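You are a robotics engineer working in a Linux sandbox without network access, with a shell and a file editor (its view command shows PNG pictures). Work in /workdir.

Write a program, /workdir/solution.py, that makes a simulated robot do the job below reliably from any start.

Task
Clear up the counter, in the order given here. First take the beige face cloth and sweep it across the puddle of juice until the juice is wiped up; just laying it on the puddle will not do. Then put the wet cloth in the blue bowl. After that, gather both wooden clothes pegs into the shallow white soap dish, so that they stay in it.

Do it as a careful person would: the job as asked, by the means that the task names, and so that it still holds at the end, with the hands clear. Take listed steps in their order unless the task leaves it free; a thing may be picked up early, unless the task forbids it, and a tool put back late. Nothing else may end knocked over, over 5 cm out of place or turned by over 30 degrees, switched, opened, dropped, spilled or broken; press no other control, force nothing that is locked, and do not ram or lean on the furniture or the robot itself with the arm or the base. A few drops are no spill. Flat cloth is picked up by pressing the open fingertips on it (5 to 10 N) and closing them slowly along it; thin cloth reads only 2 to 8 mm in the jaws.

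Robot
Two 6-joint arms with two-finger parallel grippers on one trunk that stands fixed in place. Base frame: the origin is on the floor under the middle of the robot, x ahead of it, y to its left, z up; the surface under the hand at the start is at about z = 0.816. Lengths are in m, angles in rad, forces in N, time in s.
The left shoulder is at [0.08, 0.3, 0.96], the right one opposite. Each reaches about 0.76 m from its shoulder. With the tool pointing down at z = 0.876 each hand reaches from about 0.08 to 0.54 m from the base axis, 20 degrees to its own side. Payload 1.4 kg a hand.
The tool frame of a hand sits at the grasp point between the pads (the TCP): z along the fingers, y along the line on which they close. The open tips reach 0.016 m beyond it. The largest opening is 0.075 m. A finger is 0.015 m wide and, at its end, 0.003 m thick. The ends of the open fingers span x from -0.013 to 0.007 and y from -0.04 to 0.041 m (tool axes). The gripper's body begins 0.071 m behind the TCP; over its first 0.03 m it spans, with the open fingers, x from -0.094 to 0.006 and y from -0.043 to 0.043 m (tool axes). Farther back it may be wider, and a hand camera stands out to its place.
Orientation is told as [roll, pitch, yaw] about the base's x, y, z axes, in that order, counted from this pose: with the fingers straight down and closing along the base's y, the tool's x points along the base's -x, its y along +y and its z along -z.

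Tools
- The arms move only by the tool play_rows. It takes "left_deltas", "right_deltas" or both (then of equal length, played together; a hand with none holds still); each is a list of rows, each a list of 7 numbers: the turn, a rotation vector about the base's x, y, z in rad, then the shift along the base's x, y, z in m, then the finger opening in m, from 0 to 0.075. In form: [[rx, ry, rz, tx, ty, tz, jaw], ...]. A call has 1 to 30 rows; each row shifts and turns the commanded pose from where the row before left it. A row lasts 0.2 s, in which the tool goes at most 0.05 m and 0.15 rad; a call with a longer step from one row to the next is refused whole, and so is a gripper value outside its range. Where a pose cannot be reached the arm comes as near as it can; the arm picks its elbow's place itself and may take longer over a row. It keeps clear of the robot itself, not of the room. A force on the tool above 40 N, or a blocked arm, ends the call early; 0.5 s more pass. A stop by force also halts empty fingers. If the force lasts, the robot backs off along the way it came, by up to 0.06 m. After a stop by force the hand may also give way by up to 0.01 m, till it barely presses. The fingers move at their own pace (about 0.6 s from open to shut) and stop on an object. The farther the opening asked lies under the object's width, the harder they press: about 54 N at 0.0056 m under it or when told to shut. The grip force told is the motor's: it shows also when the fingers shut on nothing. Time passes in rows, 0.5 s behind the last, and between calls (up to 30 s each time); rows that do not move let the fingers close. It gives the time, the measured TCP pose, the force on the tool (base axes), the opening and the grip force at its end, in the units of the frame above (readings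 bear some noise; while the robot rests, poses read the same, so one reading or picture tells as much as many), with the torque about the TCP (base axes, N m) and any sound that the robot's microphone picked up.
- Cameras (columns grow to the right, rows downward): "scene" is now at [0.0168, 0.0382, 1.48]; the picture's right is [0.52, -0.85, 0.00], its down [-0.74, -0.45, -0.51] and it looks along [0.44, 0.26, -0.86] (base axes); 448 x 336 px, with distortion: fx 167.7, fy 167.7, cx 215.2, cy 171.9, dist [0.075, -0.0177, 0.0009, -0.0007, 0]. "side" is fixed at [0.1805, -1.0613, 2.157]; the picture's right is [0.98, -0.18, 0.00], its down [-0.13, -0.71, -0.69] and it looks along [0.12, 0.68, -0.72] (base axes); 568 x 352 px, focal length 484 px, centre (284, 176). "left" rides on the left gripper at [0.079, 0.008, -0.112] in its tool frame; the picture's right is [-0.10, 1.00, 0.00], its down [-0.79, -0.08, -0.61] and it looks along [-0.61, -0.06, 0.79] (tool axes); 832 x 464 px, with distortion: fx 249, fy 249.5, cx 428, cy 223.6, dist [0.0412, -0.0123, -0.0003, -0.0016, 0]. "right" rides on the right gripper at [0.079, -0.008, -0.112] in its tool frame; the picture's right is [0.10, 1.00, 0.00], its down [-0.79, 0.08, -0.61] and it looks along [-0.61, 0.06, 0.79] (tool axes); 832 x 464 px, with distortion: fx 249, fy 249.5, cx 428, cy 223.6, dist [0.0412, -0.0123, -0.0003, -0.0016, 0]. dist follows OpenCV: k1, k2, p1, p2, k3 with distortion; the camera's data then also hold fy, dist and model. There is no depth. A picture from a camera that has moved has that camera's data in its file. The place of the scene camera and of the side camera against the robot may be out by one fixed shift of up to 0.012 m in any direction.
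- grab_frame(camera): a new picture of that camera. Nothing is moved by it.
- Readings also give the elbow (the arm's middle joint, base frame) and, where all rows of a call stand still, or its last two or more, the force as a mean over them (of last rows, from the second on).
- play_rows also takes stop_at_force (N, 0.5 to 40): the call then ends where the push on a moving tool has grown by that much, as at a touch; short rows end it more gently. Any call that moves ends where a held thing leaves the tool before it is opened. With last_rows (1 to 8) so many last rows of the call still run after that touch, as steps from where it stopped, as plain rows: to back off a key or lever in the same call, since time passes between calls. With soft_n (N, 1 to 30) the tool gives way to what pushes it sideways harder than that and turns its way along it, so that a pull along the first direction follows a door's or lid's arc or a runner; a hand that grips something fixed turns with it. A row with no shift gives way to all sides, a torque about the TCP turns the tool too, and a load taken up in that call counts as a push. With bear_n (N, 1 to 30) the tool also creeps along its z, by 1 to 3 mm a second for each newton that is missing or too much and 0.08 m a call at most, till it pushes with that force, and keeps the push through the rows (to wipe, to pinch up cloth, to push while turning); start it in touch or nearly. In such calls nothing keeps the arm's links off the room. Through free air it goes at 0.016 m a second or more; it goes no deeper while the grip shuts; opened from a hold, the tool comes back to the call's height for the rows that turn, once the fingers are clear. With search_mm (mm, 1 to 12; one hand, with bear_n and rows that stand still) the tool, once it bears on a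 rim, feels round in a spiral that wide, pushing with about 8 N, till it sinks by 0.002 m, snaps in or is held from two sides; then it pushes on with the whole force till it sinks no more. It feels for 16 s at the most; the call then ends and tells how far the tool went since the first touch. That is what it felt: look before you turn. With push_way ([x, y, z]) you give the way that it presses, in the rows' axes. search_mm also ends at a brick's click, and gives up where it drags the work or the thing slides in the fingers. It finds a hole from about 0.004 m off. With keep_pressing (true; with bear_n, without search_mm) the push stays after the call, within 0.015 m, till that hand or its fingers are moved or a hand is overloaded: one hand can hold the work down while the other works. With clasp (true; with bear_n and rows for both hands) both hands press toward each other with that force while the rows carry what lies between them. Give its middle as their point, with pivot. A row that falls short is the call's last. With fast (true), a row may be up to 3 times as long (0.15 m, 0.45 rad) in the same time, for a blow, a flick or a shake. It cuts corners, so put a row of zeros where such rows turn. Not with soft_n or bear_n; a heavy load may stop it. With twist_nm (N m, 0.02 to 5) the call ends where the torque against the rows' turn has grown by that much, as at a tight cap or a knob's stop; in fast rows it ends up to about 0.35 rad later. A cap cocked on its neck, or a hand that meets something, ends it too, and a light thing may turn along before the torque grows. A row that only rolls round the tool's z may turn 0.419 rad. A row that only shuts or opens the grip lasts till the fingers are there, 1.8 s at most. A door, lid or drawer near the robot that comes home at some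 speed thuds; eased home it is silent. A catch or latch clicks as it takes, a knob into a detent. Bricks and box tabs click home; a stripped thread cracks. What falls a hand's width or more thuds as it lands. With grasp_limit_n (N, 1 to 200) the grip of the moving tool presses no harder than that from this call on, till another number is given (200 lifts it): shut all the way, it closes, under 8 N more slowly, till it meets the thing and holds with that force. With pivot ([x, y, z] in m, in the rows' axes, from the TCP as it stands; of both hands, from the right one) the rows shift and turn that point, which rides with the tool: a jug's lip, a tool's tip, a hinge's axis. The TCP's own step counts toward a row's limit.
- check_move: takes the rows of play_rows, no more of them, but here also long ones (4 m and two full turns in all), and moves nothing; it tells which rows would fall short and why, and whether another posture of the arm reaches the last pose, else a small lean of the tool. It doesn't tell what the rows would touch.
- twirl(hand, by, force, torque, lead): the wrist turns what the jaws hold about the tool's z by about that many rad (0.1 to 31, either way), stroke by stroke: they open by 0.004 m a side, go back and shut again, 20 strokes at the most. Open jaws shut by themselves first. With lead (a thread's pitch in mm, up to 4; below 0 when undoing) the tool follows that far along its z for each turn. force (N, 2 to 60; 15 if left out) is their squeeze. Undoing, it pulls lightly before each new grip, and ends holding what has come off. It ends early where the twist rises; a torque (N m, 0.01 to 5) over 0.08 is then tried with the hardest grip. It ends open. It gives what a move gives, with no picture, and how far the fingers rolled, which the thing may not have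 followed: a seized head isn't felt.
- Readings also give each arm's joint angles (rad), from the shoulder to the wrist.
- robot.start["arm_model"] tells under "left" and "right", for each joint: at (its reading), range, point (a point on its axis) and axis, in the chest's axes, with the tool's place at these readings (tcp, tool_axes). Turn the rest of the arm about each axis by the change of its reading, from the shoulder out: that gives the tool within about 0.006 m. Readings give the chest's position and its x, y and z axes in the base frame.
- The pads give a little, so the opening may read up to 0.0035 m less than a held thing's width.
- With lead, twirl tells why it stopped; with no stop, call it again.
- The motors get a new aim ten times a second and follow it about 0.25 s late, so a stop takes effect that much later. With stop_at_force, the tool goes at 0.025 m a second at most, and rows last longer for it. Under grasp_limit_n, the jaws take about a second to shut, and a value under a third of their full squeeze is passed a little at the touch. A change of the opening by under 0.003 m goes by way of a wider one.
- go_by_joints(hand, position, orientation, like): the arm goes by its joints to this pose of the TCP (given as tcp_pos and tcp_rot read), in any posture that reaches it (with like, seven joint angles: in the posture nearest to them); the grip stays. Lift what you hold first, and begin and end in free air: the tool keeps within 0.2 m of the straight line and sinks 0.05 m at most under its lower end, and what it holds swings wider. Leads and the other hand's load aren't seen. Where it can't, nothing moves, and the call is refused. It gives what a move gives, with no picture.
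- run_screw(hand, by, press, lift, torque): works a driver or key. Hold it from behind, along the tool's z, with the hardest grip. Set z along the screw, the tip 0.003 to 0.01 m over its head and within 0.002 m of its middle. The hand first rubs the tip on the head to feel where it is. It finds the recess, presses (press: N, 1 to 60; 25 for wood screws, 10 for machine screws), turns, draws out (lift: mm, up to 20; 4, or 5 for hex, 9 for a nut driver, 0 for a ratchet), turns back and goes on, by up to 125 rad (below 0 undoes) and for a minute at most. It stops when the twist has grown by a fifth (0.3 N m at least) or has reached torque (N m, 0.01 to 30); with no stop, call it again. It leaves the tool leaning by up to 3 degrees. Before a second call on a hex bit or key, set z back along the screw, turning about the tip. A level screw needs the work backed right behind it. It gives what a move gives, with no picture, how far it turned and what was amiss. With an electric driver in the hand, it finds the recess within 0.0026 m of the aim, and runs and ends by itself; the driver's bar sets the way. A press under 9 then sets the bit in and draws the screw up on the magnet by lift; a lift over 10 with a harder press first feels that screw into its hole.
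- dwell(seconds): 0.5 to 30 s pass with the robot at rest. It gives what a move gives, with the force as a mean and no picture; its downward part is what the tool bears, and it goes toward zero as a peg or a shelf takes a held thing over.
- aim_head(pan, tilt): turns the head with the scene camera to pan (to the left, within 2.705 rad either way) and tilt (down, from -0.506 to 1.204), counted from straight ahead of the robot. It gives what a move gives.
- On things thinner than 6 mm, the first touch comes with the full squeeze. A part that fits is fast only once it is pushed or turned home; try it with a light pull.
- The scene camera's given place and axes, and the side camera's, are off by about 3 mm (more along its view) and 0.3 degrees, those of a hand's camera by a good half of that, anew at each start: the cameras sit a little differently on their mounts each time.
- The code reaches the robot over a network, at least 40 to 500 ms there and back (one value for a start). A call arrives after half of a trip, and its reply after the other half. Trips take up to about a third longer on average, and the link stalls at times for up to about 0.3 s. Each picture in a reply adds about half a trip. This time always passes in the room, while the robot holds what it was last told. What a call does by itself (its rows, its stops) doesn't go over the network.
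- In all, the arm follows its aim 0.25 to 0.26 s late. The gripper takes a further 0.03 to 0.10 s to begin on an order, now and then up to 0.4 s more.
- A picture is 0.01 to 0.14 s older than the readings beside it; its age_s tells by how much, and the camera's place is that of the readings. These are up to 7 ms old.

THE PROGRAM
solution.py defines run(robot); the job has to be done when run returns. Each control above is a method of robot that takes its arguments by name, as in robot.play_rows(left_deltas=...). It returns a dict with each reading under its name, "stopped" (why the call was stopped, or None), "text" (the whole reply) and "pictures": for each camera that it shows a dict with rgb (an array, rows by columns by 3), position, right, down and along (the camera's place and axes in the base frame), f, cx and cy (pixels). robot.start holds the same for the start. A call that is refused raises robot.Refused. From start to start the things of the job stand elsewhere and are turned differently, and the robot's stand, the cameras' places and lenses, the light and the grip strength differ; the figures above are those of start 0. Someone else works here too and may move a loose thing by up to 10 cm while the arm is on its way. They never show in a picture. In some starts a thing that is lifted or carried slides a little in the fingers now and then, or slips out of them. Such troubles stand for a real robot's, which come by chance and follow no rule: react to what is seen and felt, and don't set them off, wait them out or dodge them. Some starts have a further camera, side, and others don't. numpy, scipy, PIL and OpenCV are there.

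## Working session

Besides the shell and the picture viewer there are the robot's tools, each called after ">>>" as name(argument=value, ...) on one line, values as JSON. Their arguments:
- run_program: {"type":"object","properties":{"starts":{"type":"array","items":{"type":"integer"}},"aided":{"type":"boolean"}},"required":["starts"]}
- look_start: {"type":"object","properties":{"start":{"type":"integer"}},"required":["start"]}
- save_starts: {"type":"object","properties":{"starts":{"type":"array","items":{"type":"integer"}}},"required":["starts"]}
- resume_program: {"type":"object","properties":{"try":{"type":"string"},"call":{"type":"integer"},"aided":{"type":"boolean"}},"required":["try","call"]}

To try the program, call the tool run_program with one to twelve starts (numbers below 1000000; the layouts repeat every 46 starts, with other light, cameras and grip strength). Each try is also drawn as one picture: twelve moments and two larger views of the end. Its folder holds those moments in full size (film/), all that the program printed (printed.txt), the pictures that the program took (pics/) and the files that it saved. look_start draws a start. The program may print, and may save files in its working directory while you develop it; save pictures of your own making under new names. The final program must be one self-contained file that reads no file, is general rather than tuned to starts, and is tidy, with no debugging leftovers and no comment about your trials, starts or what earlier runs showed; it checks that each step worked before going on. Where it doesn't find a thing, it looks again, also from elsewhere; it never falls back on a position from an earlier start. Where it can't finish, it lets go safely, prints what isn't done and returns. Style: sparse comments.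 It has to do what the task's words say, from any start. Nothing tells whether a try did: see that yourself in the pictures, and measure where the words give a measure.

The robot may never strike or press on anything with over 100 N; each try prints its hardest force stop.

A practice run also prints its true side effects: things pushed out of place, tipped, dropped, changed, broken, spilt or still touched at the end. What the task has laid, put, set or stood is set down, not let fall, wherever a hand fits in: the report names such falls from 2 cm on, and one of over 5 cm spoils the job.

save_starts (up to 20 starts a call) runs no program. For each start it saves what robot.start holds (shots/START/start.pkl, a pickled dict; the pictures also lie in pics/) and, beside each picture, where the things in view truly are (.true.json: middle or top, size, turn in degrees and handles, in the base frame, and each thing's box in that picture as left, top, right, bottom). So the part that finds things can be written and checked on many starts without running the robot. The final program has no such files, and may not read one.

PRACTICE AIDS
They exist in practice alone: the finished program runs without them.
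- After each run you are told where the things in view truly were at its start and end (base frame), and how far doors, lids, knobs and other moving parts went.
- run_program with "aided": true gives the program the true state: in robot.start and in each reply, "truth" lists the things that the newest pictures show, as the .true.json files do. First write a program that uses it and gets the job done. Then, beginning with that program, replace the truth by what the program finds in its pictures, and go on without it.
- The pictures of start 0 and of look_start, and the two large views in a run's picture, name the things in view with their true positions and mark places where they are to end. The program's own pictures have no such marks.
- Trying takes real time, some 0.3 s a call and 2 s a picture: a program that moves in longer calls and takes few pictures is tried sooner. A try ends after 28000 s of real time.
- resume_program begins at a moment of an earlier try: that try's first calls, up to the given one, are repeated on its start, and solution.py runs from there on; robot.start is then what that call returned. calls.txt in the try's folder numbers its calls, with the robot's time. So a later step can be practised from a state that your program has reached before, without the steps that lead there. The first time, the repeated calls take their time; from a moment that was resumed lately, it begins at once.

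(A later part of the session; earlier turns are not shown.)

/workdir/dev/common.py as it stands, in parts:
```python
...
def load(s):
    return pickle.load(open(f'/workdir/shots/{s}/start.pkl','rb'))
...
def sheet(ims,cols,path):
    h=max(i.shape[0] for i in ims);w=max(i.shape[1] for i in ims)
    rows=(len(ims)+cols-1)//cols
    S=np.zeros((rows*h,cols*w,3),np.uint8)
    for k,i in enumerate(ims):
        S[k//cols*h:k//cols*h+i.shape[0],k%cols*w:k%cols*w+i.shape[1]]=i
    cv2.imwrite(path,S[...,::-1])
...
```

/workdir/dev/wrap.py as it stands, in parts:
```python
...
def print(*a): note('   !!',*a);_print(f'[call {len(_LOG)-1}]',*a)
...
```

>>> run_program(starts=[1048,1049,1050,1051,1052,1053,1054,1055,1056,1057,1058,1059])

```text
start 1048: the program ran to its end; ended at 209 s after 82 calls; force stops 0; side effects: none; picture: runs/028_start1048/film.png
truly, at the start (base frame, m): face cloth middle [0.765, 0.328, 0.82]; small plastic bowl middle [0.543, 0.017, 0.852], turned -167.0 degrees; clothes peg middle [0.428, 0.322, 0.821], turned -174.0 degrees; soap dish middle [0.475, 0.463, 0.828], turned -31.0 degrees; clothes peg middle [0.439, 0.195, 0.821], turned 66.0 degrees; top towel drawer middle [0.593, 0.244, 0.657], slid to 0.0 (shut 0.0, open 0.4); nail brush middle [0.73, 0.13, 0.833], turned -5.0 degrees; sponge middle [0.73, 0.02, 0.832]; left cupboard door middle [0.409, -0.241, 0.443], turned to 0.0 degrees (shut 0.0, open 95.0)
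truly, at the end (base frame, m): face cloth middle [0.542, 0.015, 0.85]; small plastic bowl middle [0.543, 0.017, 0.852], turned -167.0 degrees; clothes peg middle [0.482, 0.477, 0.83], turned 165.0 degrees; soap dish middle [0.475, 0.463, 0.828], turned -31.0 degrees; clothes peg middle [0.471, 0.452, 0.83], turned -15.0 degrees; nail brush middle [0.73, 0.13, 0.833], turned -5.0 degrees; left cupboard door middle [0.409, -0.241, 0.443], turned to 0.0 degrees (shut 0.0, open 95.0)
truly, parts that move: top towel drawer slides from 0 (shut) to 400 (open) mm: 0 at the start, 0 to 0 on the way, 0 at the end; left cupboard door turns from 0 (shut) to 95 (open) degrees: 0 at the start, 0 to 0 on the way, 0 at the end; shower gel bottle flip lid turns from 0 (shut) to 150 (open) degrees: -0 at the start, -0 to -0 on the way, -0 at the end; conditioner bottle flip lid turns from 0 (shut) to 150 (open) degrees: -0 at the start, -0 to -0 on the way, -0 at the end; cream cleaner flip lid turns from 0 (shut) to 150 (open) degrees: -0 at the start, -0 to -0 on the way, -0 at the end; second towel drawer slides from 0 (shut) to 400 (open) mm: 0 at the start, 0 to 0 on the way, 0 at the end

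start 1049: the program ran to its end; ended at 253 s after 91 calls; force stops 0; side effects: none; picture: runs/028_start1049/film.png
truly, at the start (base frame, m): face cloth middle [0.715, 0.328, 0.82]; small plastic bowl middle [0.426, -0.054, 0.852], turned -26.0 degrees; clothes peg middle [0.389, 0.273, 0.821], turned 107.0 degrees; soap dish middle [0.414, 0.438, 0.828], turned -126.0 degrees; clothes peg middle [0.385, 0.131, 0.821], turned 166.0 degrees; top towel drawer middle [0.543, 0.244, 0.657], slid to 0.0 (shut 0.0, open 0.4); nail brush middle [0.68, 0.13, 0.833], turned -5.0 degrees; sponge middle [0.68, 0.02, 0.832]; left cupboard door middle [0.359, -0.241, 0.443], turned to 0.0 degrees (shut 0.0, open 95.0)
truly, at the end (base frame, m): face cloth middle [0.428, -0.056, 0.848]; small plastic bowl middle [0.426, -0.054, 0.852], turned -26.0 degrees; clothes peg middle [0.41, 0.455, 0.83], turned -147.0 degrees; soap dish middle [0.414, 0.438, 0.828], turned -126.0 degrees; clothes peg middle [0.419, 0.428, 0.83], turned -147.0 degrees; nail brush middle [0.68, 0.13, 0.833], turned -5.0 degrees; sponge middle [0.68, 0.02, 0.832]; left cupboard door middle [0.359, -0.241, 0.443], turned to 0.0 degrees (shut 0.0, open 95.0)
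truly, parts that move: top towel drawer slides from 0 (shut) to 400 (open) mm: 0 at the start, 0 to 0 on the way, 0 at the end; left cupboard door turns from 0 (shut) to 95 (open) degrees: 0 at the start, 0 to 0 on the way, 0 at the end; shower gel bottle flip lid turns from 0 (shut) to 150 (open) degrees: -0 at the start, -0 to -0 on the way, -0 at the end; conditioner bottle flip lid turns from 0 (shut) to 150 (open) degrees: -0 at the start, -0 to -0 on the way, -0 at the end; cream cleaner flip lid turns from 0 (shut) to 150 (open) degrees: -0 at the start, -0 to -0 on the way, -0 at the end; second towel drawer slides from 0 (shut) to 400 (open) mm: 0 at the start, 0 to 0 on the way, 0 at the end
[call 44] Setback: the fingers did not shut on the peg alone

start 1050: the program ran to its end; ended at 222 s after 79 calls; force stops 0; side effects: none; picture: runs/028_start1050/film.png
truly, at the start (base frame, m): face cloth middle [0.715, 0.278, 0.82]; small plastic bowl middle [0.488, -0.117, 0.852], turned -94.0 degrees; clothes peg middle [0.394, 0.277, 0.821], turned 134.0 degrees; soap dish middle [0.473, 0.416, 0.828], turned 88.0 degrees; clothes peg middle [0.412, 0.07, 0.821], turned 44.0 degrees; top towel drawer middle [0.543, 0.194, 0.657], slid to 0.0 (shut 0.0, open 0.4); nail brush middle [0.68, 0.08, 0.833], turned -5.0 degrees; sponge middle [0.68, -0.03, 0.832]; left cupboard door middle [0.359, -0.291, 0.443], turned to 0.0 degrees (shut 0.0, open 95.0)
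truly, at the end (base frame, m): face cloth middle [0.496, -0.126, 0.85]; small plastic bowl middle [0.488, -0.117, 0.852], turned -94.0 degrees; clothes peg middle [0.46, 0.419, 0.83], turned -105.0 degrees; soap dish middle [0.473, 0.416, 0.828], turned 87.0 degrees; clothes peg middle [0.486, 0.41, 0.83], turned 75.0 degrees; sponge middle [0.68, -0.03, 0.832]; nail brush middle [0.68, 0.08, 0.833], turned -5.0 degrees; left cupboard door middle [0.359, -0.291, 0.443], turned to 0.0 degrees (shut 0.0, open 95.0); top towel drawer middle [0.543, 0.194, 0.657], slid to 0.0 (shut 0.0, open 0.4)
truly, parts that move: top towel drawer slides from 0 (shut) to 400 (open) mm: 0 at the start, 0 to 0 on the way, 0 at the end; left cupboard door turns from 0 (shut) to 95 (open) degrees: 0 at the start, 0 to 0 on the way, 0 at the end; shower gel bottle flip lid turns from 0 (shut) to 150 (open) degrees: -0 at the start, -0 to -0 on the way, -0 at the end; conditioner bottle flip lid turns from 0 (shut) to 150 (open) degrees: -0 at the start, -0 to -0 on the way, -0 at the end; cream cleaner flip lid turns from 0 (shut) to 150 (open) degrees: -0 at the start, -0 to -0 on the way, -0 at the end; second towel drawer slides from 0 (shut) to 400 (open) mm: 0 at the start, 0 to 0 on the way, 0 at the end

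start 1051: the program ran to its end; ended at 253 s after 101 calls; force stops 0; side effects: none; picture: runs/028_start1051/film.png
truly, at the start (base frame, m): face cloth middle [0.765, 0.278, 0.82]; small plastic bowl middle [0.553, -0.044, 0.852], turned 88.0 degrees; clothes peg middle [0.431, 0.184, 0.821], turned -173.0 degrees; soap dish middle [0.493, 0.36, 0.828], turned -38.0 degrees; clothes peg middle [0.399, 0.049, 0.821], turned 88.0 degrees; top towel drawer middle [0.593, 0.194, 0.657], slid to 0.0 (shut 0.0, open 0.4); nail brush middle [0.73, 0.08, 0.833], turned -5.0 degrees; sponge middle [0.73, -0.03, 0.832]; left cupboard door middle [0.409, -0.291, 0.443], turned to 0.0 degrees (shut 0.0, open 95.0)
truly, at the end (base frame, m): face cloth middle [0.558, -0.046, 0.851]; small plastic bowl middle [0.553, -0.044, 0.852], turned 88.0 degrees; clothes peg middle [0.489, 0.351, 0.83], turned 158.0 degrees; soap dish middle [0.493, 0.359, 0.828], turned -38.0 degrees; clothes peg middle [0.497, 0.38, 0.83], turned 158.0 degrees; sponge middle [0.73, -0.03, 0.832]; nail brush middle [0.73, 0.08, 0.833], turned -5.0 degrees; left cupboard door middle [0.409, -0.291, 0.443], turned to 0.0 degrees (shut 0.0, open 95.0)
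truly, parts that move: top towel drawer slides from 0 (shut) to 400 (open) mm: 0 at the start, 0 to 0 on the way, 0 at the end; left cupboard door turns from 0 (shut) to 95 (open) degrees: 0 at the start, 0 to 0 on the way, 0 at the end; shower gel bottle flip lid turns from 0 (shut) to 150 (open) degrees: -0 at the start, -0 to -0 on the way, -0 at the end; second towel drawer slides from 0 (shut) to 400 (open) mm: 0 at the start, 0 to 0 on the way, 0 at the end; conditioner bottle flip lid turns from 0 (shut) to 150 (open) degrees: -0 at the start, -0 to -0 on the way, -0 at the end; cream cleaner flip lid turns from 0 (shut) to 150 (open) degrees: -0 at the start, -0 to -0 on the way, -0 at the end
[call 51] Setback: the fingers did not shut on the peg alone

start 1052: the program ran to its end; ended at 203 s after 78 calls; force stops 0; side effects: none; picture: runs/028_start1052/film.png
truly, at the start (base frame, m): face cloth middle [0.765, 0.328, 0.82]; small plastic bowl middle [0.487, -0.019, 0.852], turned 66.0 degrees; clothes peg middle [0.449, 0.262, 0.821], turned 156.0 degrees; soap dish middle [0.503, 0.45, 0.828], turned 40.0 degrees; clothes peg middle [0.439, 0.197, 0.821], turned -3.0 degrees; top towel drawer middle [0.593, 0.244, 0.657], slid to 0.0 (shut 0.0, open 0.4); nail brush middle [0.73, 0.13, 0.833], turned -5.0 degrees; sponge middle [0.73, 0.02, 0.832]; left cupboard door middle [0.409, -0.241, 0.443], turned to 0.0 degrees (shut 0.0, open 95.0)
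truly, at the end (base frame, m): face cloth middle [0.483, -0.025, 0.849]; small plastic bowl middle [0.487, -0.019, 0.852], turned 66.0 degrees; clothes peg middle [0.508, 0.433, 0.83], turned -156.0 degrees; soap dish middle [0.503, 0.449, 0.828], turned 41.0 degrees; clothes peg middle [0.494, 0.457, 0.83], turned 24.0 degrees; nail brush middle [0.73, 0.13, 0.833], turned -5.0 degrees; left cupboard door middle [0.409, -0.241, 0.443], turned to 0.0 degrees (shut 0.0, open 95.0)
truly, parts that move: top towel drawer slides from 0 (shut) to 400 (open) mm: 0 at the start, 0 to 0 on the way, 0 at the end; left cupboard door turns from 0 (shut) to 95 (open) degrees: 0 at the start, 0 to 0 on the way, 0 at the end; shower gel bottle flip lid turns from 0 (shut) to 150 (open) degrees: -0 at the start, -0 to -0 on the way, -0 at the end; conditioner bottle flip lid turns from 0 (shut) to 150 (open) degrees: -0 at the start, -0 to -0 on the way, -0 at the end; cream cleaner flip lid turns from 0 (shut) to 150 (open) degrees: -0 at the start, -0 to -0 on the way, -0 at the end; second towel drawer slides from 0 (shut) to 400 (open) mm: 0 at the start, 0 to 0 on the way, 0 at the end

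start 1053: the program ran to its end; ended at 171 s after 71 calls; force stops 0; side effects: none; picture: runs/028_start1053/film.png
truly, at the start (base frame, m): face cloth middle [0.765, 0.328, 0.82]; small plastic bowl middle [0.502, 0.013, 0.852], turned 99.0 degrees; clothes peg middle [0.557, 0.327, 0.821], turned 157.0 degrees; soap dish middle [0.425, 0.37, 0.828], turned 84.0 degrees; clothes peg middle [0.421, 0.201, 0.821], turned -161.0 degrees; top towel drawer middle [0.593, 0.244, 0.657], slid to 0.0 (shut 0.0, open 0.4); nail brush middle [0.73, 0.13, 0.833], turned -5.0 degrees; sponge middle [0.73, 0.02, 0.832]; left cupboard door middle [0.409, -0.241, 0.443], turned to 0.0 degrees (shut 0.0, open 95.0)
truly, at the end (base frame, m): face cloth middle [0.498, 0.009, 0.848]; small plastic bowl middle [0.502, 0.013, 0.852], turned 99.0 degrees; clothes peg middle [0.414, 0.375, 0.83], turned -109.0 degrees; soap dish middle [0.425, 0.37, 0.828], turned 84.0 degrees; clothes peg middle [0.445, 0.367, 0.83], turned -110.0 degrees; nail brush middle [0.73, 0.13, 0.833], turned -5.0 degrees; left cupboard door middle [0.409, -0.241, 0.443], turned to 0.0 degrees (shut 0.0, open 95.0)
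truly, parts that move: top towel drawer slides from 0 (shut) to 400 (open) mm: 0 at the start, 0 to 0 on the way, 0 at the end; left cupboard door turns from 0 (shut) to 95 (open) degrees: 0 at the start, 0 to 0 on the way, 0 at the end; shower gel bottle flip lid turns from 0 (shut) to 150 (open) degrees: -0 at the start, -0 to -0 on the way, -0 at the end; conditioner bottle flip lid turns from 0 (shut) to 150 (open) degrees: -0 at the start, -0 to -0 on the way, -0 at the end; cream cleaner flip lid turns from 0 (shut) to 150 (open) degrees: -0 at the start, -0 to -0 on the way, -0 at the end; second towel drawer slides from 0 (shut) to 400 (open) mm: 0 at the start, 0 to 0 on the way, 0 at the end; spray bottle trigger turns from 0 (shut) to 20 (open) degrees: -0 at the start, -0 to -0 on the way, -0 at the end

start 1054: the program ran to its end; ended at 203 s after 77 calls; force stops 0; side effects: none; picture: runs/028_start1054/film.png
truly, at the start (base frame, m): face cloth middle [0.765, 0.278, 0.82]; small plastic bowl middle [0.499, -0.098, 0.852], turned -133.0 degrees; clothes peg middle [0.453, 0.222, 0.821], turned -77.0 degrees; soap dish middle [0.473, 0.38, 0.828], turned -24.0 degrees; clothes peg middle [0.46, 0.06, 0.821], turned 31.0 degrees; top towel drawer middle [0.593, 0.194, 0.657], slid to 0.0 (shut 0.0, open 0.4); nail brush middle [0.73, 0.08, 0.833], turned -5.0 degrees; sponge middle [0.73, -0.03, 0.832]; left cupboard door middle [0.409, -0.291, 0.443], turned to 0.0 degrees (shut 0.0, open 95.0)
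truly, at the end (base frame, m): face cloth middle [0.501, -0.094, 0.848]; small plastic bowl middle [0.499, -0.098, 0.852], turned -133.0 degrees; clothes peg middle [0.473, 0.4, 0.83], turned -6.0 degrees; soap dish middle [0.473, 0.382, 0.828], turned -23.0 degrees; clothes peg middle [0.468, 0.372, 0.83], turned -6.0 degrees; sponge middle [0.73, -0.03, 0.832]; nail brush middle [0.73, 0.08, 0.833], turned -5.0 degrees; left cupboard door middle [0.409, -0.291, 0.443], turned to 0.0 degrees (shut 0.0, open 95.0)
truly, parts that move: top towel drawer slides from 0 (shut) to 400 (open) mm: 0 at the start, 0 to 0 on the way, 0 at the end; left cupboard door turns from 0 (shut) to 95 (open) degrees: 0 at the start, 0 to 0 on the way, 0 at the end; shower gel bottle flip lid turns from 0 (shut) to 150 (open) degrees: -0 at the start, -0 to -0 on the way, -0 at the end; conditioner bottle flip lid turns from 0 (shut) to 150 (open) degrees: -0 at the start, -0 to -0 on the way, -0 at the end; second towel drawer slides from 0 (shut) to 400 (open) mm: 0 at the start, 0 to 0 on the way, 0 at the end; cream cleaner flip lid turns from 0 (shut) to 150 (open) degrees: -0 at the start, -0 to -0 on the way, -0 at the end

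start 1055: the program ran to its end; ended at 244 s after 97 calls; force stops 0; side effects: none; picture: runs/028_start1055/film.png
truly, at the start (base frame, m): face cloth middle [0.715, 0.328, 0.82]; small plastic bowl middle [0.484, 0.074, 0.852], turned -93.0 degrees; clothes peg middle [0.383, 0.29, 0.821], turned -98.0 degrees; soap dish middle [0.455, 0.456, 0.828], turned -92.0 degrees; clothes peg middle [0.383, 0.22, 0.821], turned -3.0 degrees; top towel drawer middle [0.543, 0.244, 0.657], slid to 0.0 (shut 0.0, open 0.4); nail brush middle [0.68, 0.13, 0.833], turned -5.0 degrees; sponge middle [0.68, 0.02, 0.832]; left cupboard door middle [0.359, -0.241, 0.443], turned to 0.0 degrees (shut 0.0, open 95.0)
truly, at the end (base frame, m): face cloth middle [0.472, 0.078, 0.85]; small plastic bowl middle [0.484, 0.074, 0.852], turned -92.0 degrees; clothes peg middle [0.439, 0.45, 0.83], turned -100.0 degrees; soap dish middle [0.456, 0.455, 0.828], turned -92.0 degrees; clothes peg middle [0.469, 0.449, 0.83], turned 80.0 degrees; nail brush middle [0.68, 0.13, 0.833], turned -5.0 degrees; sponge middle [0.68, 0.02, 0.832]; left cupboard door middle [0.359, -0.241, 0.443], turned to 0.0 degrees (shut 0.0, open 95.0)
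truly, parts that move: top towel drawer slides from 0 (shut) to 400 (open) mm: 0 at the start, 0 to 0 on the way, 0 at the end; left cupboard door turns from 0 (shut) to 95 (open) degrees: 0 at the start, 0 to 0 on the way, 0 at the end; shower gel bottle flip lid turns from 0 (shut) to 150 (open) degrees: -0 at the start, -0 to -0 on the way, -0 at the end; conditioner bottle flip lid turns from 0 (shut) to 150 (open) degrees: -0 at the start, -0 to -0 on the way, -0 at the end; cream cleaner flip lid turns from 0 (shut) to 150 (open) degrees: -0 at the start, -0 to -0 on the way, -0 at the end; second towel drawer slides from 0 (shut) to 400 (open) mm: 0 at the start, 0 to 0 on the way, 0 at the end; spray bottle trigger turns from 0 (shut) to 20 (open) degrees: -0 at the start, -0 to -0 on the way, -0 at the end
[call 53] Setback: the fingers did not shut on the peg alone

start 1056: the program ran to its end; ended at 207 s after 70 calls; force stops 0; side effects: none; picture: runs/028_start1056/film.png
truly, at the start (base frame, m): face cloth middle [0.765, 0.328, 0.82]; small plastic bowl middle [0.456, 0.024, 0.852], turned -176.0 degrees; clothes peg middle [0.462, 0.307, 0.821], turned 96.0 degrees; soap dish middle [0.511, 0.445, 0.828], turned 150.0 degrees; clothes peg middle [0.442, 0.156, 0.821], turned -49.0 degrees; top towel drawer middle [0.593, 0.244, 0.657], slid to 0.0 (shut 0.0, open 0.4); nail brush middle [0.73, 0.13, 0.833], turned -5.0 degrees; sponge middle [0.73, 0.02, 0.832]; left cupboard door middle [0.409, -0.241, 0.443], turned to 0.0 degrees (shut 0.0, open 95.0)
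truly, at the end (base frame, m): face cloth middle [0.452, 0.026, 0.848]; small plastic bowl middle [0.456, 0.024, 0.852], turned -176.0 degrees; clothes peg middle [0.507, 0.441, 0.83], turned -11.0 degrees; soap dish middle [0.514, 0.445, 0.828], turned 152.0 degrees; clothes peg middle [0.51, 0.471, 0.83], turned -12.0 degrees; nail brush middle [0.73, 0.13, 0.833], turned -5.0 degrees; left cupboard door middle [0.409, -0.241, 0.443], turned to 0.0 degrees (shut 0.0, open 95.0)
truly, parts that move: top towel drawer slides from 0 (shut) to 400 (open) mm: 0 at the start, 0 to 0 on the way, 0 at the end; left cupboard door turns from 0 (shut) to 95 (open) degrees: 0 at the start, 0 to 0 on the way, 0 at the end; shower gel bottle flip lid turns from 0 (shut) to 150 (open) degrees: -0 at the start, -0 to -0 on the way, -0 at the end; conditioner bottle flip lid turns from 0 (shut) to 150 (open) degrees: -0 at the start, -0 to -0 on the way, -0 at the end; cream cleaner flip lid turns from 0 (shut) to 150 (open) degrees: -0 at the start, -0 to -0 on the way, -0 at the end; second towel drawer slides from 0 (shut) to 400 (open) mm: 0 at the start, 0 to 0 on the way, 0 at the end

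start 1057: the program ran to its end; ended at 259 s after 93 calls; force stops 0; side effects: none; picture: runs/028_start1057/film.png
truly, at the start (base frame, m): face cloth middle [0.765, 0.378, 0.82]; small plastic bowl middle [0.523, 0.072, 0.852], turned 146.0 degrees; clothes peg middle [0.438, 0.312, 0.821], turned 164.0 degrees; soap dish middle [0.434, 0.46, 0.828], turned 152.0 degrees; clothes peg middle [0.403, 0.241, 0.821], turned 140.0 degrees; top towel drawer middle [0.593, 0.294, 0.657], slid to 0.0 (shut 0.0, open 0.4); nail brush middle [0.73, 0.18, 0.833], turned -5.0 degrees; sponge middle [0.73, 0.07, 0.832]
truly, at the end (base frame, m): face cloth middle [0.522, 0.09, 0.852]; small plastic bowl middle [0.523, 0.072, 0.852], turned 146.0 degrees; clothes peg middle [0.44, 0.484, 0.83], turned 168.0 degrees; soap dish middle [0.436, 0.462, 0.828], turned 154.0 degrees; clothes peg middle [0.434, 0.45, 0.83], turned 169.0 degrees; nail brush middle [0.73, 0.18, 0.833], turned -5.0 degrees; sponge middle [0.73, 0.07, 0.832]
truly, parts that move: top towel drawer slides from 0 (shut) to 400 (open) mm: 0 at the start, 0 to 0 on the way, 0 at the end; shower gel bottle flip lid turns from 0 (shut) to 150 (open) degrees: -0 at the start, -0 to -0 on the way, -0 at the end; conditioner bottle flip lid turns from 0 (shut) to 150 (open) degrees: -0 at the start, -0 to -0 on the way, -0 at the end; cream cleaner flip lid turns from 0 (shut) to 150 (open) degrees: -0 at the start, -0 to -0 on the way, -0 at the end; second towel drawer slides from 0 (shut) to 400 (open) mm: 0 at the start, 0 to 0 on the way, 0 at the end
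[call 50] Setback: the fingers did not shut on the peg alone

start 1058: the program ran to its end; ended at 197 s after 76 calls; force stops 0; side effects: none; picture: runs/028_start1058/film.png
truly, at the start (base frame, m): face cloth middle [0.715, 0.378, 0.82]; small plastic bowl middle [0.515, 0.008, 0.852], turned 176.0 degrees; clothes peg middle [0.385, 0.293, 0.821], turned -11.0 degrees; soap dish middle [0.381, 0.492, 0.828], turned -101.0 degrees; clothes peg middle [0.361, 0.126, 0.821], turned 22.0 degrees; top towel drawer middle [0.543, 0.294, 0.657], slid to 0.0 (shut 0.0, open 0.4); nail brush middle [0.68, 0.18, 0.833], turned -5.0 degrees; sponge middle [0.68, 0.07, 0.832]
truly, at the end (base frame, m): face cloth middle [0.512, 0.004, 0.848]; small plastic bowl middle [0.515, 0.008, 0.852], turned 176.0 degrees; clothes peg middle [0.389, 0.492, 0.83], turned 66.0 degrees; soap dish middle [0.377, 0.491, 0.828], turned -102.0 degrees; clothes peg middle [0.354, 0.497, 0.83], turned 72.0 degrees; nail brush middle [0.68, 0.18, 0.833], turned -5.0 degrees; sponge middle [0.68, 0.07, 0.832]
truly, parts that move: top towel drawer slides from 0 (shut) to 400 (open) mm: 0 at the start, 0 to 0 on the way, 0 at the end; shower gel bottle flip lid turns from 0 (shut) to 150 (open) degrees: -0 at the start, -0 to -0 on the way, -0 at the end; conditioner bottle flip lid turns from 0 (shut) to 150 (open) degrees: -0 at the start, -0 to -0 on the way, -0 at the end; second towel drawer slides from 0 (shut) to 400 (open) mm: 0 at the start, 0 to 0 on the way, 0 at the end; cream cleaner flip lid turns from 0 (shut) to 150 (open) degrees: -0 at the start, -0 to -0 on the way, -0 at the end; spray bottle trigger turns from 0 (shut) to 20 (open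) degrees: -0 at the start, -0 to -0 on the way, -0 at the end

start 1059: the program ran to its end; ended at 208 s after 72 calls; force stops 0; side effects: none; picture: runs/028_start1059/film.png
truly, at the start (base frame, m): face cloth middle [0.715, 0.278, 0.82]; small plastic bowl middle [0.52, 0.0, 0.852], turned -90.0 degrees; clothes peg middle [0.388, 0.258, 0.821], turned -134.0 degrees; soap dish middle [0.496, 0.372, 0.828], turned -92.0 degrees; clothes peg middle [0.388, 0.013, 0.821], turned 23.0 degrees; top towel drawer middle [0.543, 0.194, 0.657], slid to 0.0 (shut 0.0, open 0.4); nail brush middle [0.68, 0.08, 0.833], turned -5.0 degrees; sponge middle [0.68, -0.03, 0.832]; left cupboard door middle [0.359, -0.291, 0.443], turned to 0.0 degrees (shut 0.0, open 95.0)
truly, at the end (base frame, m): face cloth middle [0.515, 0.004, 0.848]; small plastic bowl middle [0.52, 0.0, 0.852], turned -90.0 degrees; clothes peg middle [0.513, 0.376, 0.83], turned -104.0 degrees; soap dish middle [0.496, 0.372, 0.828], turned -92.0 degrees; clothes peg middle [0.483, 0.376, 0.83], turned 75.0 degrees; sponge middle [0.68, -0.03, 0.832]; nail brush middle [0.68, 0.08, 0.833], turned -5.0 degrees; left cupboard door middle [0.359, -0.291, 0.443], turned to 0.0 degrees (shut 0.0, open 95.0)
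truly, parts that move: top towel drawer slides from 0 (shut) to 400 (open) mm: 0 at the start, 0 to 0 on the way, 0 at the end; left cupboard door turns from 0 (shut) to 95 (open) degrees: 0 at the start, 0 to 0 on the way, 0 at the end; shower gel bottle flip lid turns from 0 (shut) to 150 (open) degrees: -0 at the start, -0 to -0 on the way, -0 at the end; conditioner bottle flip lid turns from 0 (shut) to 150 (open) degrees: -0 at the start, -0 to -0 on the way, -0 at the end; cream cleaner flip lid turns from 0 (shut) to 150 (open) degrees: -0 at the start, -0 to -0 on the way, -0 at the end; second towel drawer slides from 0 (shut) to 400 (open) mm: 0 at the start, 0 to 0 on the way, 0 at the end
```

```bash
cd /workdir; ls -la /tmp/i?.pkl; cat /tmp/o1 /tmp/o2; cat dev/sm.sh dev/nt.sh dev/t13.py; sh dev/sm.sh 028; grep leant runs/028*/notes.txt
```

```text
# usage: sm.sh prefix
for d in $(ls -d /workdir/runs/$1*); do echo "== $(basename $d)"; grep -h "overhang\|!!\|= survey\|juice_left" -A0 $d/notes.txt >/dev/null
awk '/juice_left/ && /grab_frame/ {j=1} /# find_juice/ && j {printf "J%s%s ",$3,$4; j=0} /# find_overhang/ {printf "O:%s ",$3} /!!/ {$1="";printf "\n  !!%s\n",substr($0,1,110)} /= survey/ {printf "[in %s w %s] ",$4,$6} /pinch\/set_jaw/ {for(i=1;i<=NF;i++) if($i=="jaw") p=$(i+1)"/"$(i+2)} /pinch\/shift/ {printf "P%s ",p}' $d/notes.txt; echo; done
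# usage: nt.sh run [from to]
grep -v "grab_frame${NOSPY:+\|  #}" /workdir/runs/$1/notes.txt | sed -e 's#/path/play##; s#/play##; s#run/##g; s#<lambda>##' | awk -v a=${2:-0} -v b=${3:-9999} '{if ($1+0>0) n=$1+0; if(n>=a&&n<=b) print}' | cut -c1-${W:-200}
from rp import *
ims=[]
for r in runs(sys.argv[1]):
    L=open(f'/workdir/runs/{r}/notes.txt').read().split('\n')
    idx=[int(l.split()[0]) for l in L if 'grab_frame' in l and 'juice_left' in l]
    vs=views(r);pud=find_puddle(vs[2]);m=pud.mean(0)
    for v in [vs[2]]+[v for v in vs if v.call in idx]+[vs[-1]]:
        plan=v.plan(0,around(m,.1),.001);im=rgbplan(v,plan).astype(float);im=np.clip((im-im.mean(2,keepdims=True))*2+im*1.2,0,255).astype(np.uint8)
        edge=cKDTree(pud).query(plan.xy)[0]<.003;im[edge&~morph(edge,cv2.MORPH_ERODE,3)]=(0,255,0)
        ims.append(up(im,r[4:]+' '+str(v.call)))
sheet(ims,8,'a.png');print(len(ims))
== 028_start1048
[in 0 w False] P0.0034/59.0 J(33,1.0) J(0,1.0) O:None [in 1.0 w True] [in 1.0 w True] [in 1.0 w True] 
== 028_start1049
[in 0 w False] P0.0038/54.2 J(0,0.98) O:None [in 1.0 w True] 
  !! Setback: the fingers did not shut on the peg alone
[in 1.0 w True] [in 1.0 w True] [in 1.0 w True] 
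== 028_start1050
[in 0 w False] P0.0088/25.2 J(275,1.0) J(0,1.0) O:None [in 1.0 w True] [in 1.0 w True] [in 1.0 w True] 
== 028_start1051
[in 0 w False] P0.0043/51.3 J(16,1.0) J(0,1.0) O:None [in 1.0 w True] 
  !! Setback: the fingers did not shut on the peg alone
[in 1.0 w True] [in 1.0 w True] [in 1.0 w True] 
== 028_start1052
[in 0 w False] P0.0039/51.0 J(8,0.96) J(0,0.95) O:None [in 1.0 w True] [in 1.0 w True] [in 1.0 w True] 
== 028_start1053
[in 0 w False] P0.0038/53.6 J(0,0.93) O:None [in 1.0 w True] [in 1.0 w True] [in 1.0 w True] 
== 028_start1054
[in 0 w False] P0.0071/8.7 J(0,0.93) O:None [in 1.0 w True] [in 1.0 w True] [in 1.0 w True] 
== 028_start1055
[in 0 w False] P0.0081/26.2 J(352,1.0) J(0,1.0) O:None [in 1.0 w True] 
  !! Setback: the fingers did not shut on the peg alone
[in 1.0 w True] [in 1.0 w True] [in 1.0 w True] 
== 028_start1056
[in 0 w False] P0.0038/44.5 J(0,1.0) O:None [in 1.0 w True] [in 1.0 w True] [in 1.0 w True] 
== 028_start1057
[in 0 w False] P0.0036/52.2 J(124,1.0) J(0,1.0) O:None [in 1.0 w True] 
  !! Setback: the fingers did not shut on the peg alone
[in 1.0 w True] [in 1.0 w True] [in 1.0 w True] 
== 028_start1058
[in 0 w False] P0.0071/10.2 J(0,0.91) O:None [in 1.0 w True] [in 1.0 w True] [in 1.0 w True] 
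== 028_start1059
[in 0 w False] P0.0079/21.7 J(0,0.94) O:None [in 1.0 w True] [in 1.0 w True] [in 1.0 w True] ls: cannot access '/tmp/i?.pkl': No such file or directory
```

```bash
cd /workdir; for r in 1049 1051 1055 1057; do echo == $r; grep -n "= survey\|!!\|find_pegs\|pick_peg/set_jaw" runs/028_start$r/notes.txt | cut -c1-260 | grep -B4 -A4 '!!'; done; cd dev; OMP_NUM_THREADS=1 timeout 550 python3 t13.py 028
```

```text
== 1049
68:   = survey in_bowl 1.0 wiped True dish [0.416, 0.44, 0.908, 0.785] bowl [0.428, -0.054, 0.071, 0.55] loose [[0.387, 0.275, 1.726, 0.0], [0.385, 0.131, 2.912, 0.0]] laid []
71:   # find_pegs [[0.385, 0.272, 1.732, 0.0]]
74:43 130.3 move_peg/pick_peg/set_jaw/play [0.3806, 0.2758, 0.83] [ -0.  -2. -83.] F [-0.2, -0.9, 6.6] jaw 0.0002 41.4 
75:44 131.8 move_peg/pick_peg/set_jaw/play [0.3854, 0.2759, 0.83] [  1.  -2. -83.] F [-0.3, 0.0, 5.2] jaw 0.0151 0.1 
76:   !! Setback: the fingers did not shut on the peg alone
84:   # find_pegs [[0.362, 0.198, 1.634, 0.0], [0.385, 0.129, 2.906, 0.0]]
89:   # find_pegs []
92:   = survey in_bowl 1.0 wiped True dish [0.416, 0.438, 0.908, 0.787] bowl [0.428, -0.056, 0.071, 0.571] loose [[0.362, 0.198, 1.634, 0.0], [0.385, 0.129, 2.906, 0.0]] laid []
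95:   # find_pegs [[0.36, 0.197, 1.635, 0.0], [0.384, 0.127, 2.902, 0.0]]
== 1051
77:   = survey in_bowl 1.0 wiped True dish [0.492, 0.36, 2.443, 0.767] bowl [0.546, -0.034, 0.071, 0.519] loose [[0.399, 0.053, 1.538, 0.0], [0.42, 0.19, -2.875, 0.0]] laid []
80:   # find_pegs [[0.402, 0.057, 1.531, 0.0]]
83:50 142.0 move_peg/pick_peg/set_jaw/play [0.3965, 0.0576, 0.832] [ -2.   1. -92.] F [-2.5, -0.4, 4.3] jaw 0.0 38.3 
84:51 143.3 move_peg/pick_peg/set_jaw/play [0.4022, 0.0568, 0.8318] [ -1.   1. -92.] F [1.8, -1.7, 4.6] jaw 0.015 0.0 
85:   !! Setback: the fingers did not shut on the peg alone
93:   # find_pegs [[0.419, -0.035, 1.407, 0.0], [0.42, 0.19, -2.882, 0.0]]
98:   # find_pegs [[0.419, -0.035, 1.406, 0.0], [0.422, 0.189, -2.889, 0.0]]
101:   = survey in_bowl 1.0 wiped True dish [0.492, 0.36, 2.443, 0.768] bowl [0.548, -0.036, 0.071, 0.513] loose [[0.419, -0.035, 1.407, 0.0], [0.42, 0.19, -2.882, 0.0]] laid []
104:   # find_pegs [[0.422, 0.188, -2.889, 0.0]]
== 1055
78:   = survey in_bowl 1.0 wiped True dish [0.456, 0.456, 1.536, 0.831] bowl [0.48, 0.082, 0.071, 0.651] loose [[0.384, 0.295, 1.429, 0.0], [0.385, 0.223, 2.99, 0.0]] laid []
81:   # find_pegs [[0.386, 0.295, 1.433, 0.0]]
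85:52 143.8 move_peg/pick_peg/set_jaw/play [0.3824, 0.2891, 0.832] [  2. -22.  83.] F [-1.8, -0.4, 5.3] jaw 0.0 40.9 
86:53 145.1 move_peg/pick_peg/set_jaw/play [0.3852, 0.2887, 0.832] [  1. -22.  83.] F [-1.2, 0.3, 4.6] jaw 0.0149 0.3 
87:   !! Setback: the fingers did not shut on the peg alone
95:   # find_pegs [[0.456, 0.323, 1.518, 0.0], [0.384, 0.221, 2.973, 0.0]]
100:   # find_pegs [[0.457, 0.322, 1.515, 0.0]]
103:   = survey in_bowl 1.0 wiped True dish [0.456, 0.456, 1.536, 0.802] bowl [0.48, 0.08, 0.071, 0.646] loose [[0.456, 0.323, 1.518, 0.0], [0.384, 0.221, 2.973, 0.0]] laid []
106:   # find_pegs [[0.382, 0.221, 2.988, 0.0]]
== 1057
76:   = survey in_bowl 1.0 wiped True dish [0.432, 0.458, 2.653, 0.747] bowl [0.518, 0.072, 0.071, 0.595] loose [[0.436, 0.311, 2.865, 0.0], [0.401, 0.241, 2.452, 0.0]] laid []
79:   # find_pegs [[0.401, 0.241, 2.444, 0.0], [0.435, 0.312, 2.868, 0.0]]
82:49 150.3 move_peg/pick_peg/set_jaw/play [0.4319, 0.3139, 0.8309] [ -2.  -1. -12.] F [1.1, 0.1, 5.8] jaw 0.0 36.4 
83:50 151.8 move_peg/pick_peg/set_jaw/play [0.4334, 0.3179, 0.831] [ -1.  -1. -12.] F [3.4, 0.1, 5.8] jaw 0.0149 0.3 
84:   !! Setback: the fingers did not shut on the peg alone
92:   # find_pegs [[0.441, 0.383, 3.132, 0.0], [0.401, 0.239, 2.444, 0.0]]
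97:   # find_pegs [[0.443, 0.384, -3.141, 0.0]]
100:   = survey in_bowl 1.0 wiped True dish [0.434, 0.458, 2.653, 0.722] bowl [0.52, 0.072, 0.071, 0.594] loose [[0.441, 0.383, 3.132, 0.0], [0.401, 0.239, 2.444, 0.0]] laid []
103:   # find_pegs [[0.397, 0.242, 2.448, 0.0]]
42
```

View /workdir/dev/a.png

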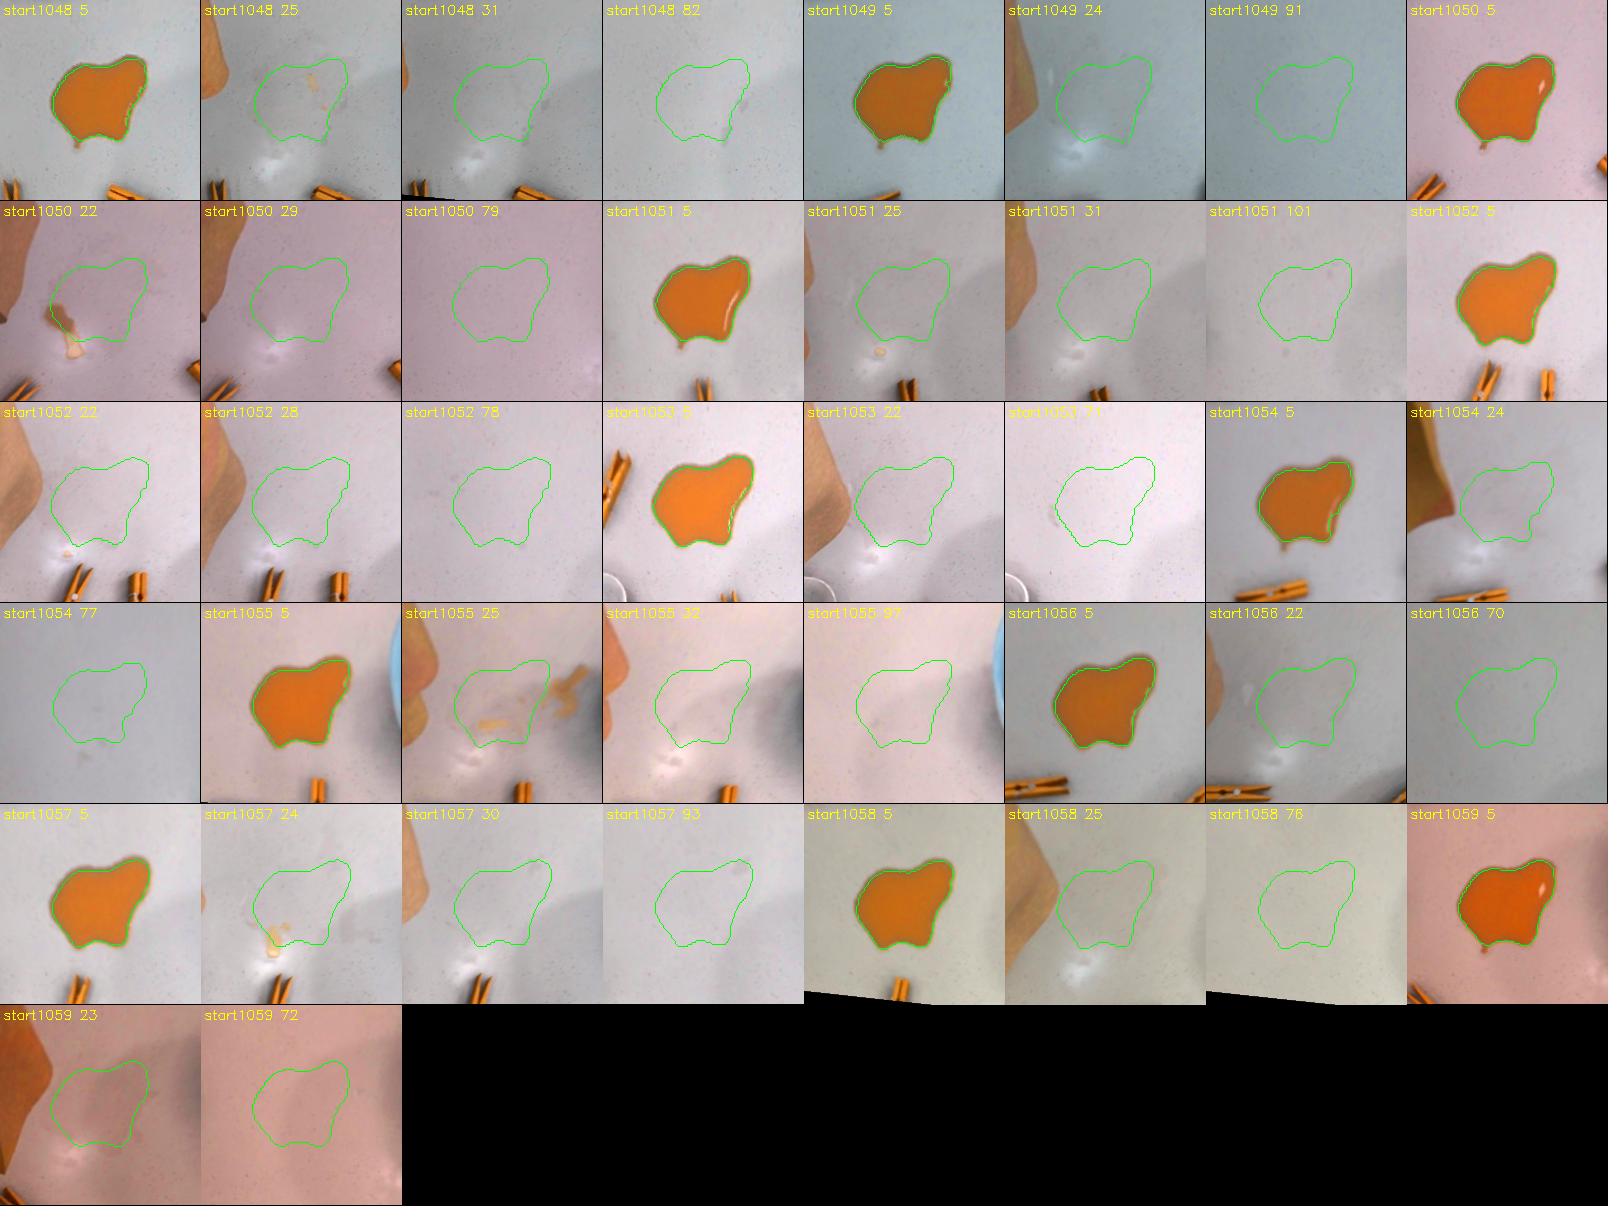

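```bash
ls -la /tmp/i?.pkl; ps aux | grep t45 | head
```

```text
agent    10317  0.0  0.0   4320  2624 ?        S    02:57   0:00 grep t45ls: cannot access '/tmp/i?.pkl': No such file or directory
```

```bash
for i in $(seq 56); do [ -f /tmp/i2.pkl ] && break; sleep 10; done; ls -la /tmp/i?.pkl
```

```text
-rw-r--r-- 1 agent agent 909269 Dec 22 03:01 /tmp/i2.pkl
```

```bash
for i in $(seq 57); do [ -f /tmp/i1.pkl ] && break; sleep 10; done; ls -la /tmp/i?.pkl
```

```text
-rw-r--r-- 1 agent agent 909269 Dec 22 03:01 /tmp/i2.pkl
```

```bash
for i in $(seq 57); do [ -f /tmp/i1.pkl ] && break; sleep 10; done; cd /workdir/dev; python3 -c "
from common import *
ims=sum((pickle.load(open(f,'rb')) for f in glob.glob('/tmp/i?.pkl')),[]);print(len(ims));sheet(ims,12,'b.png')"
```

```text
69
```

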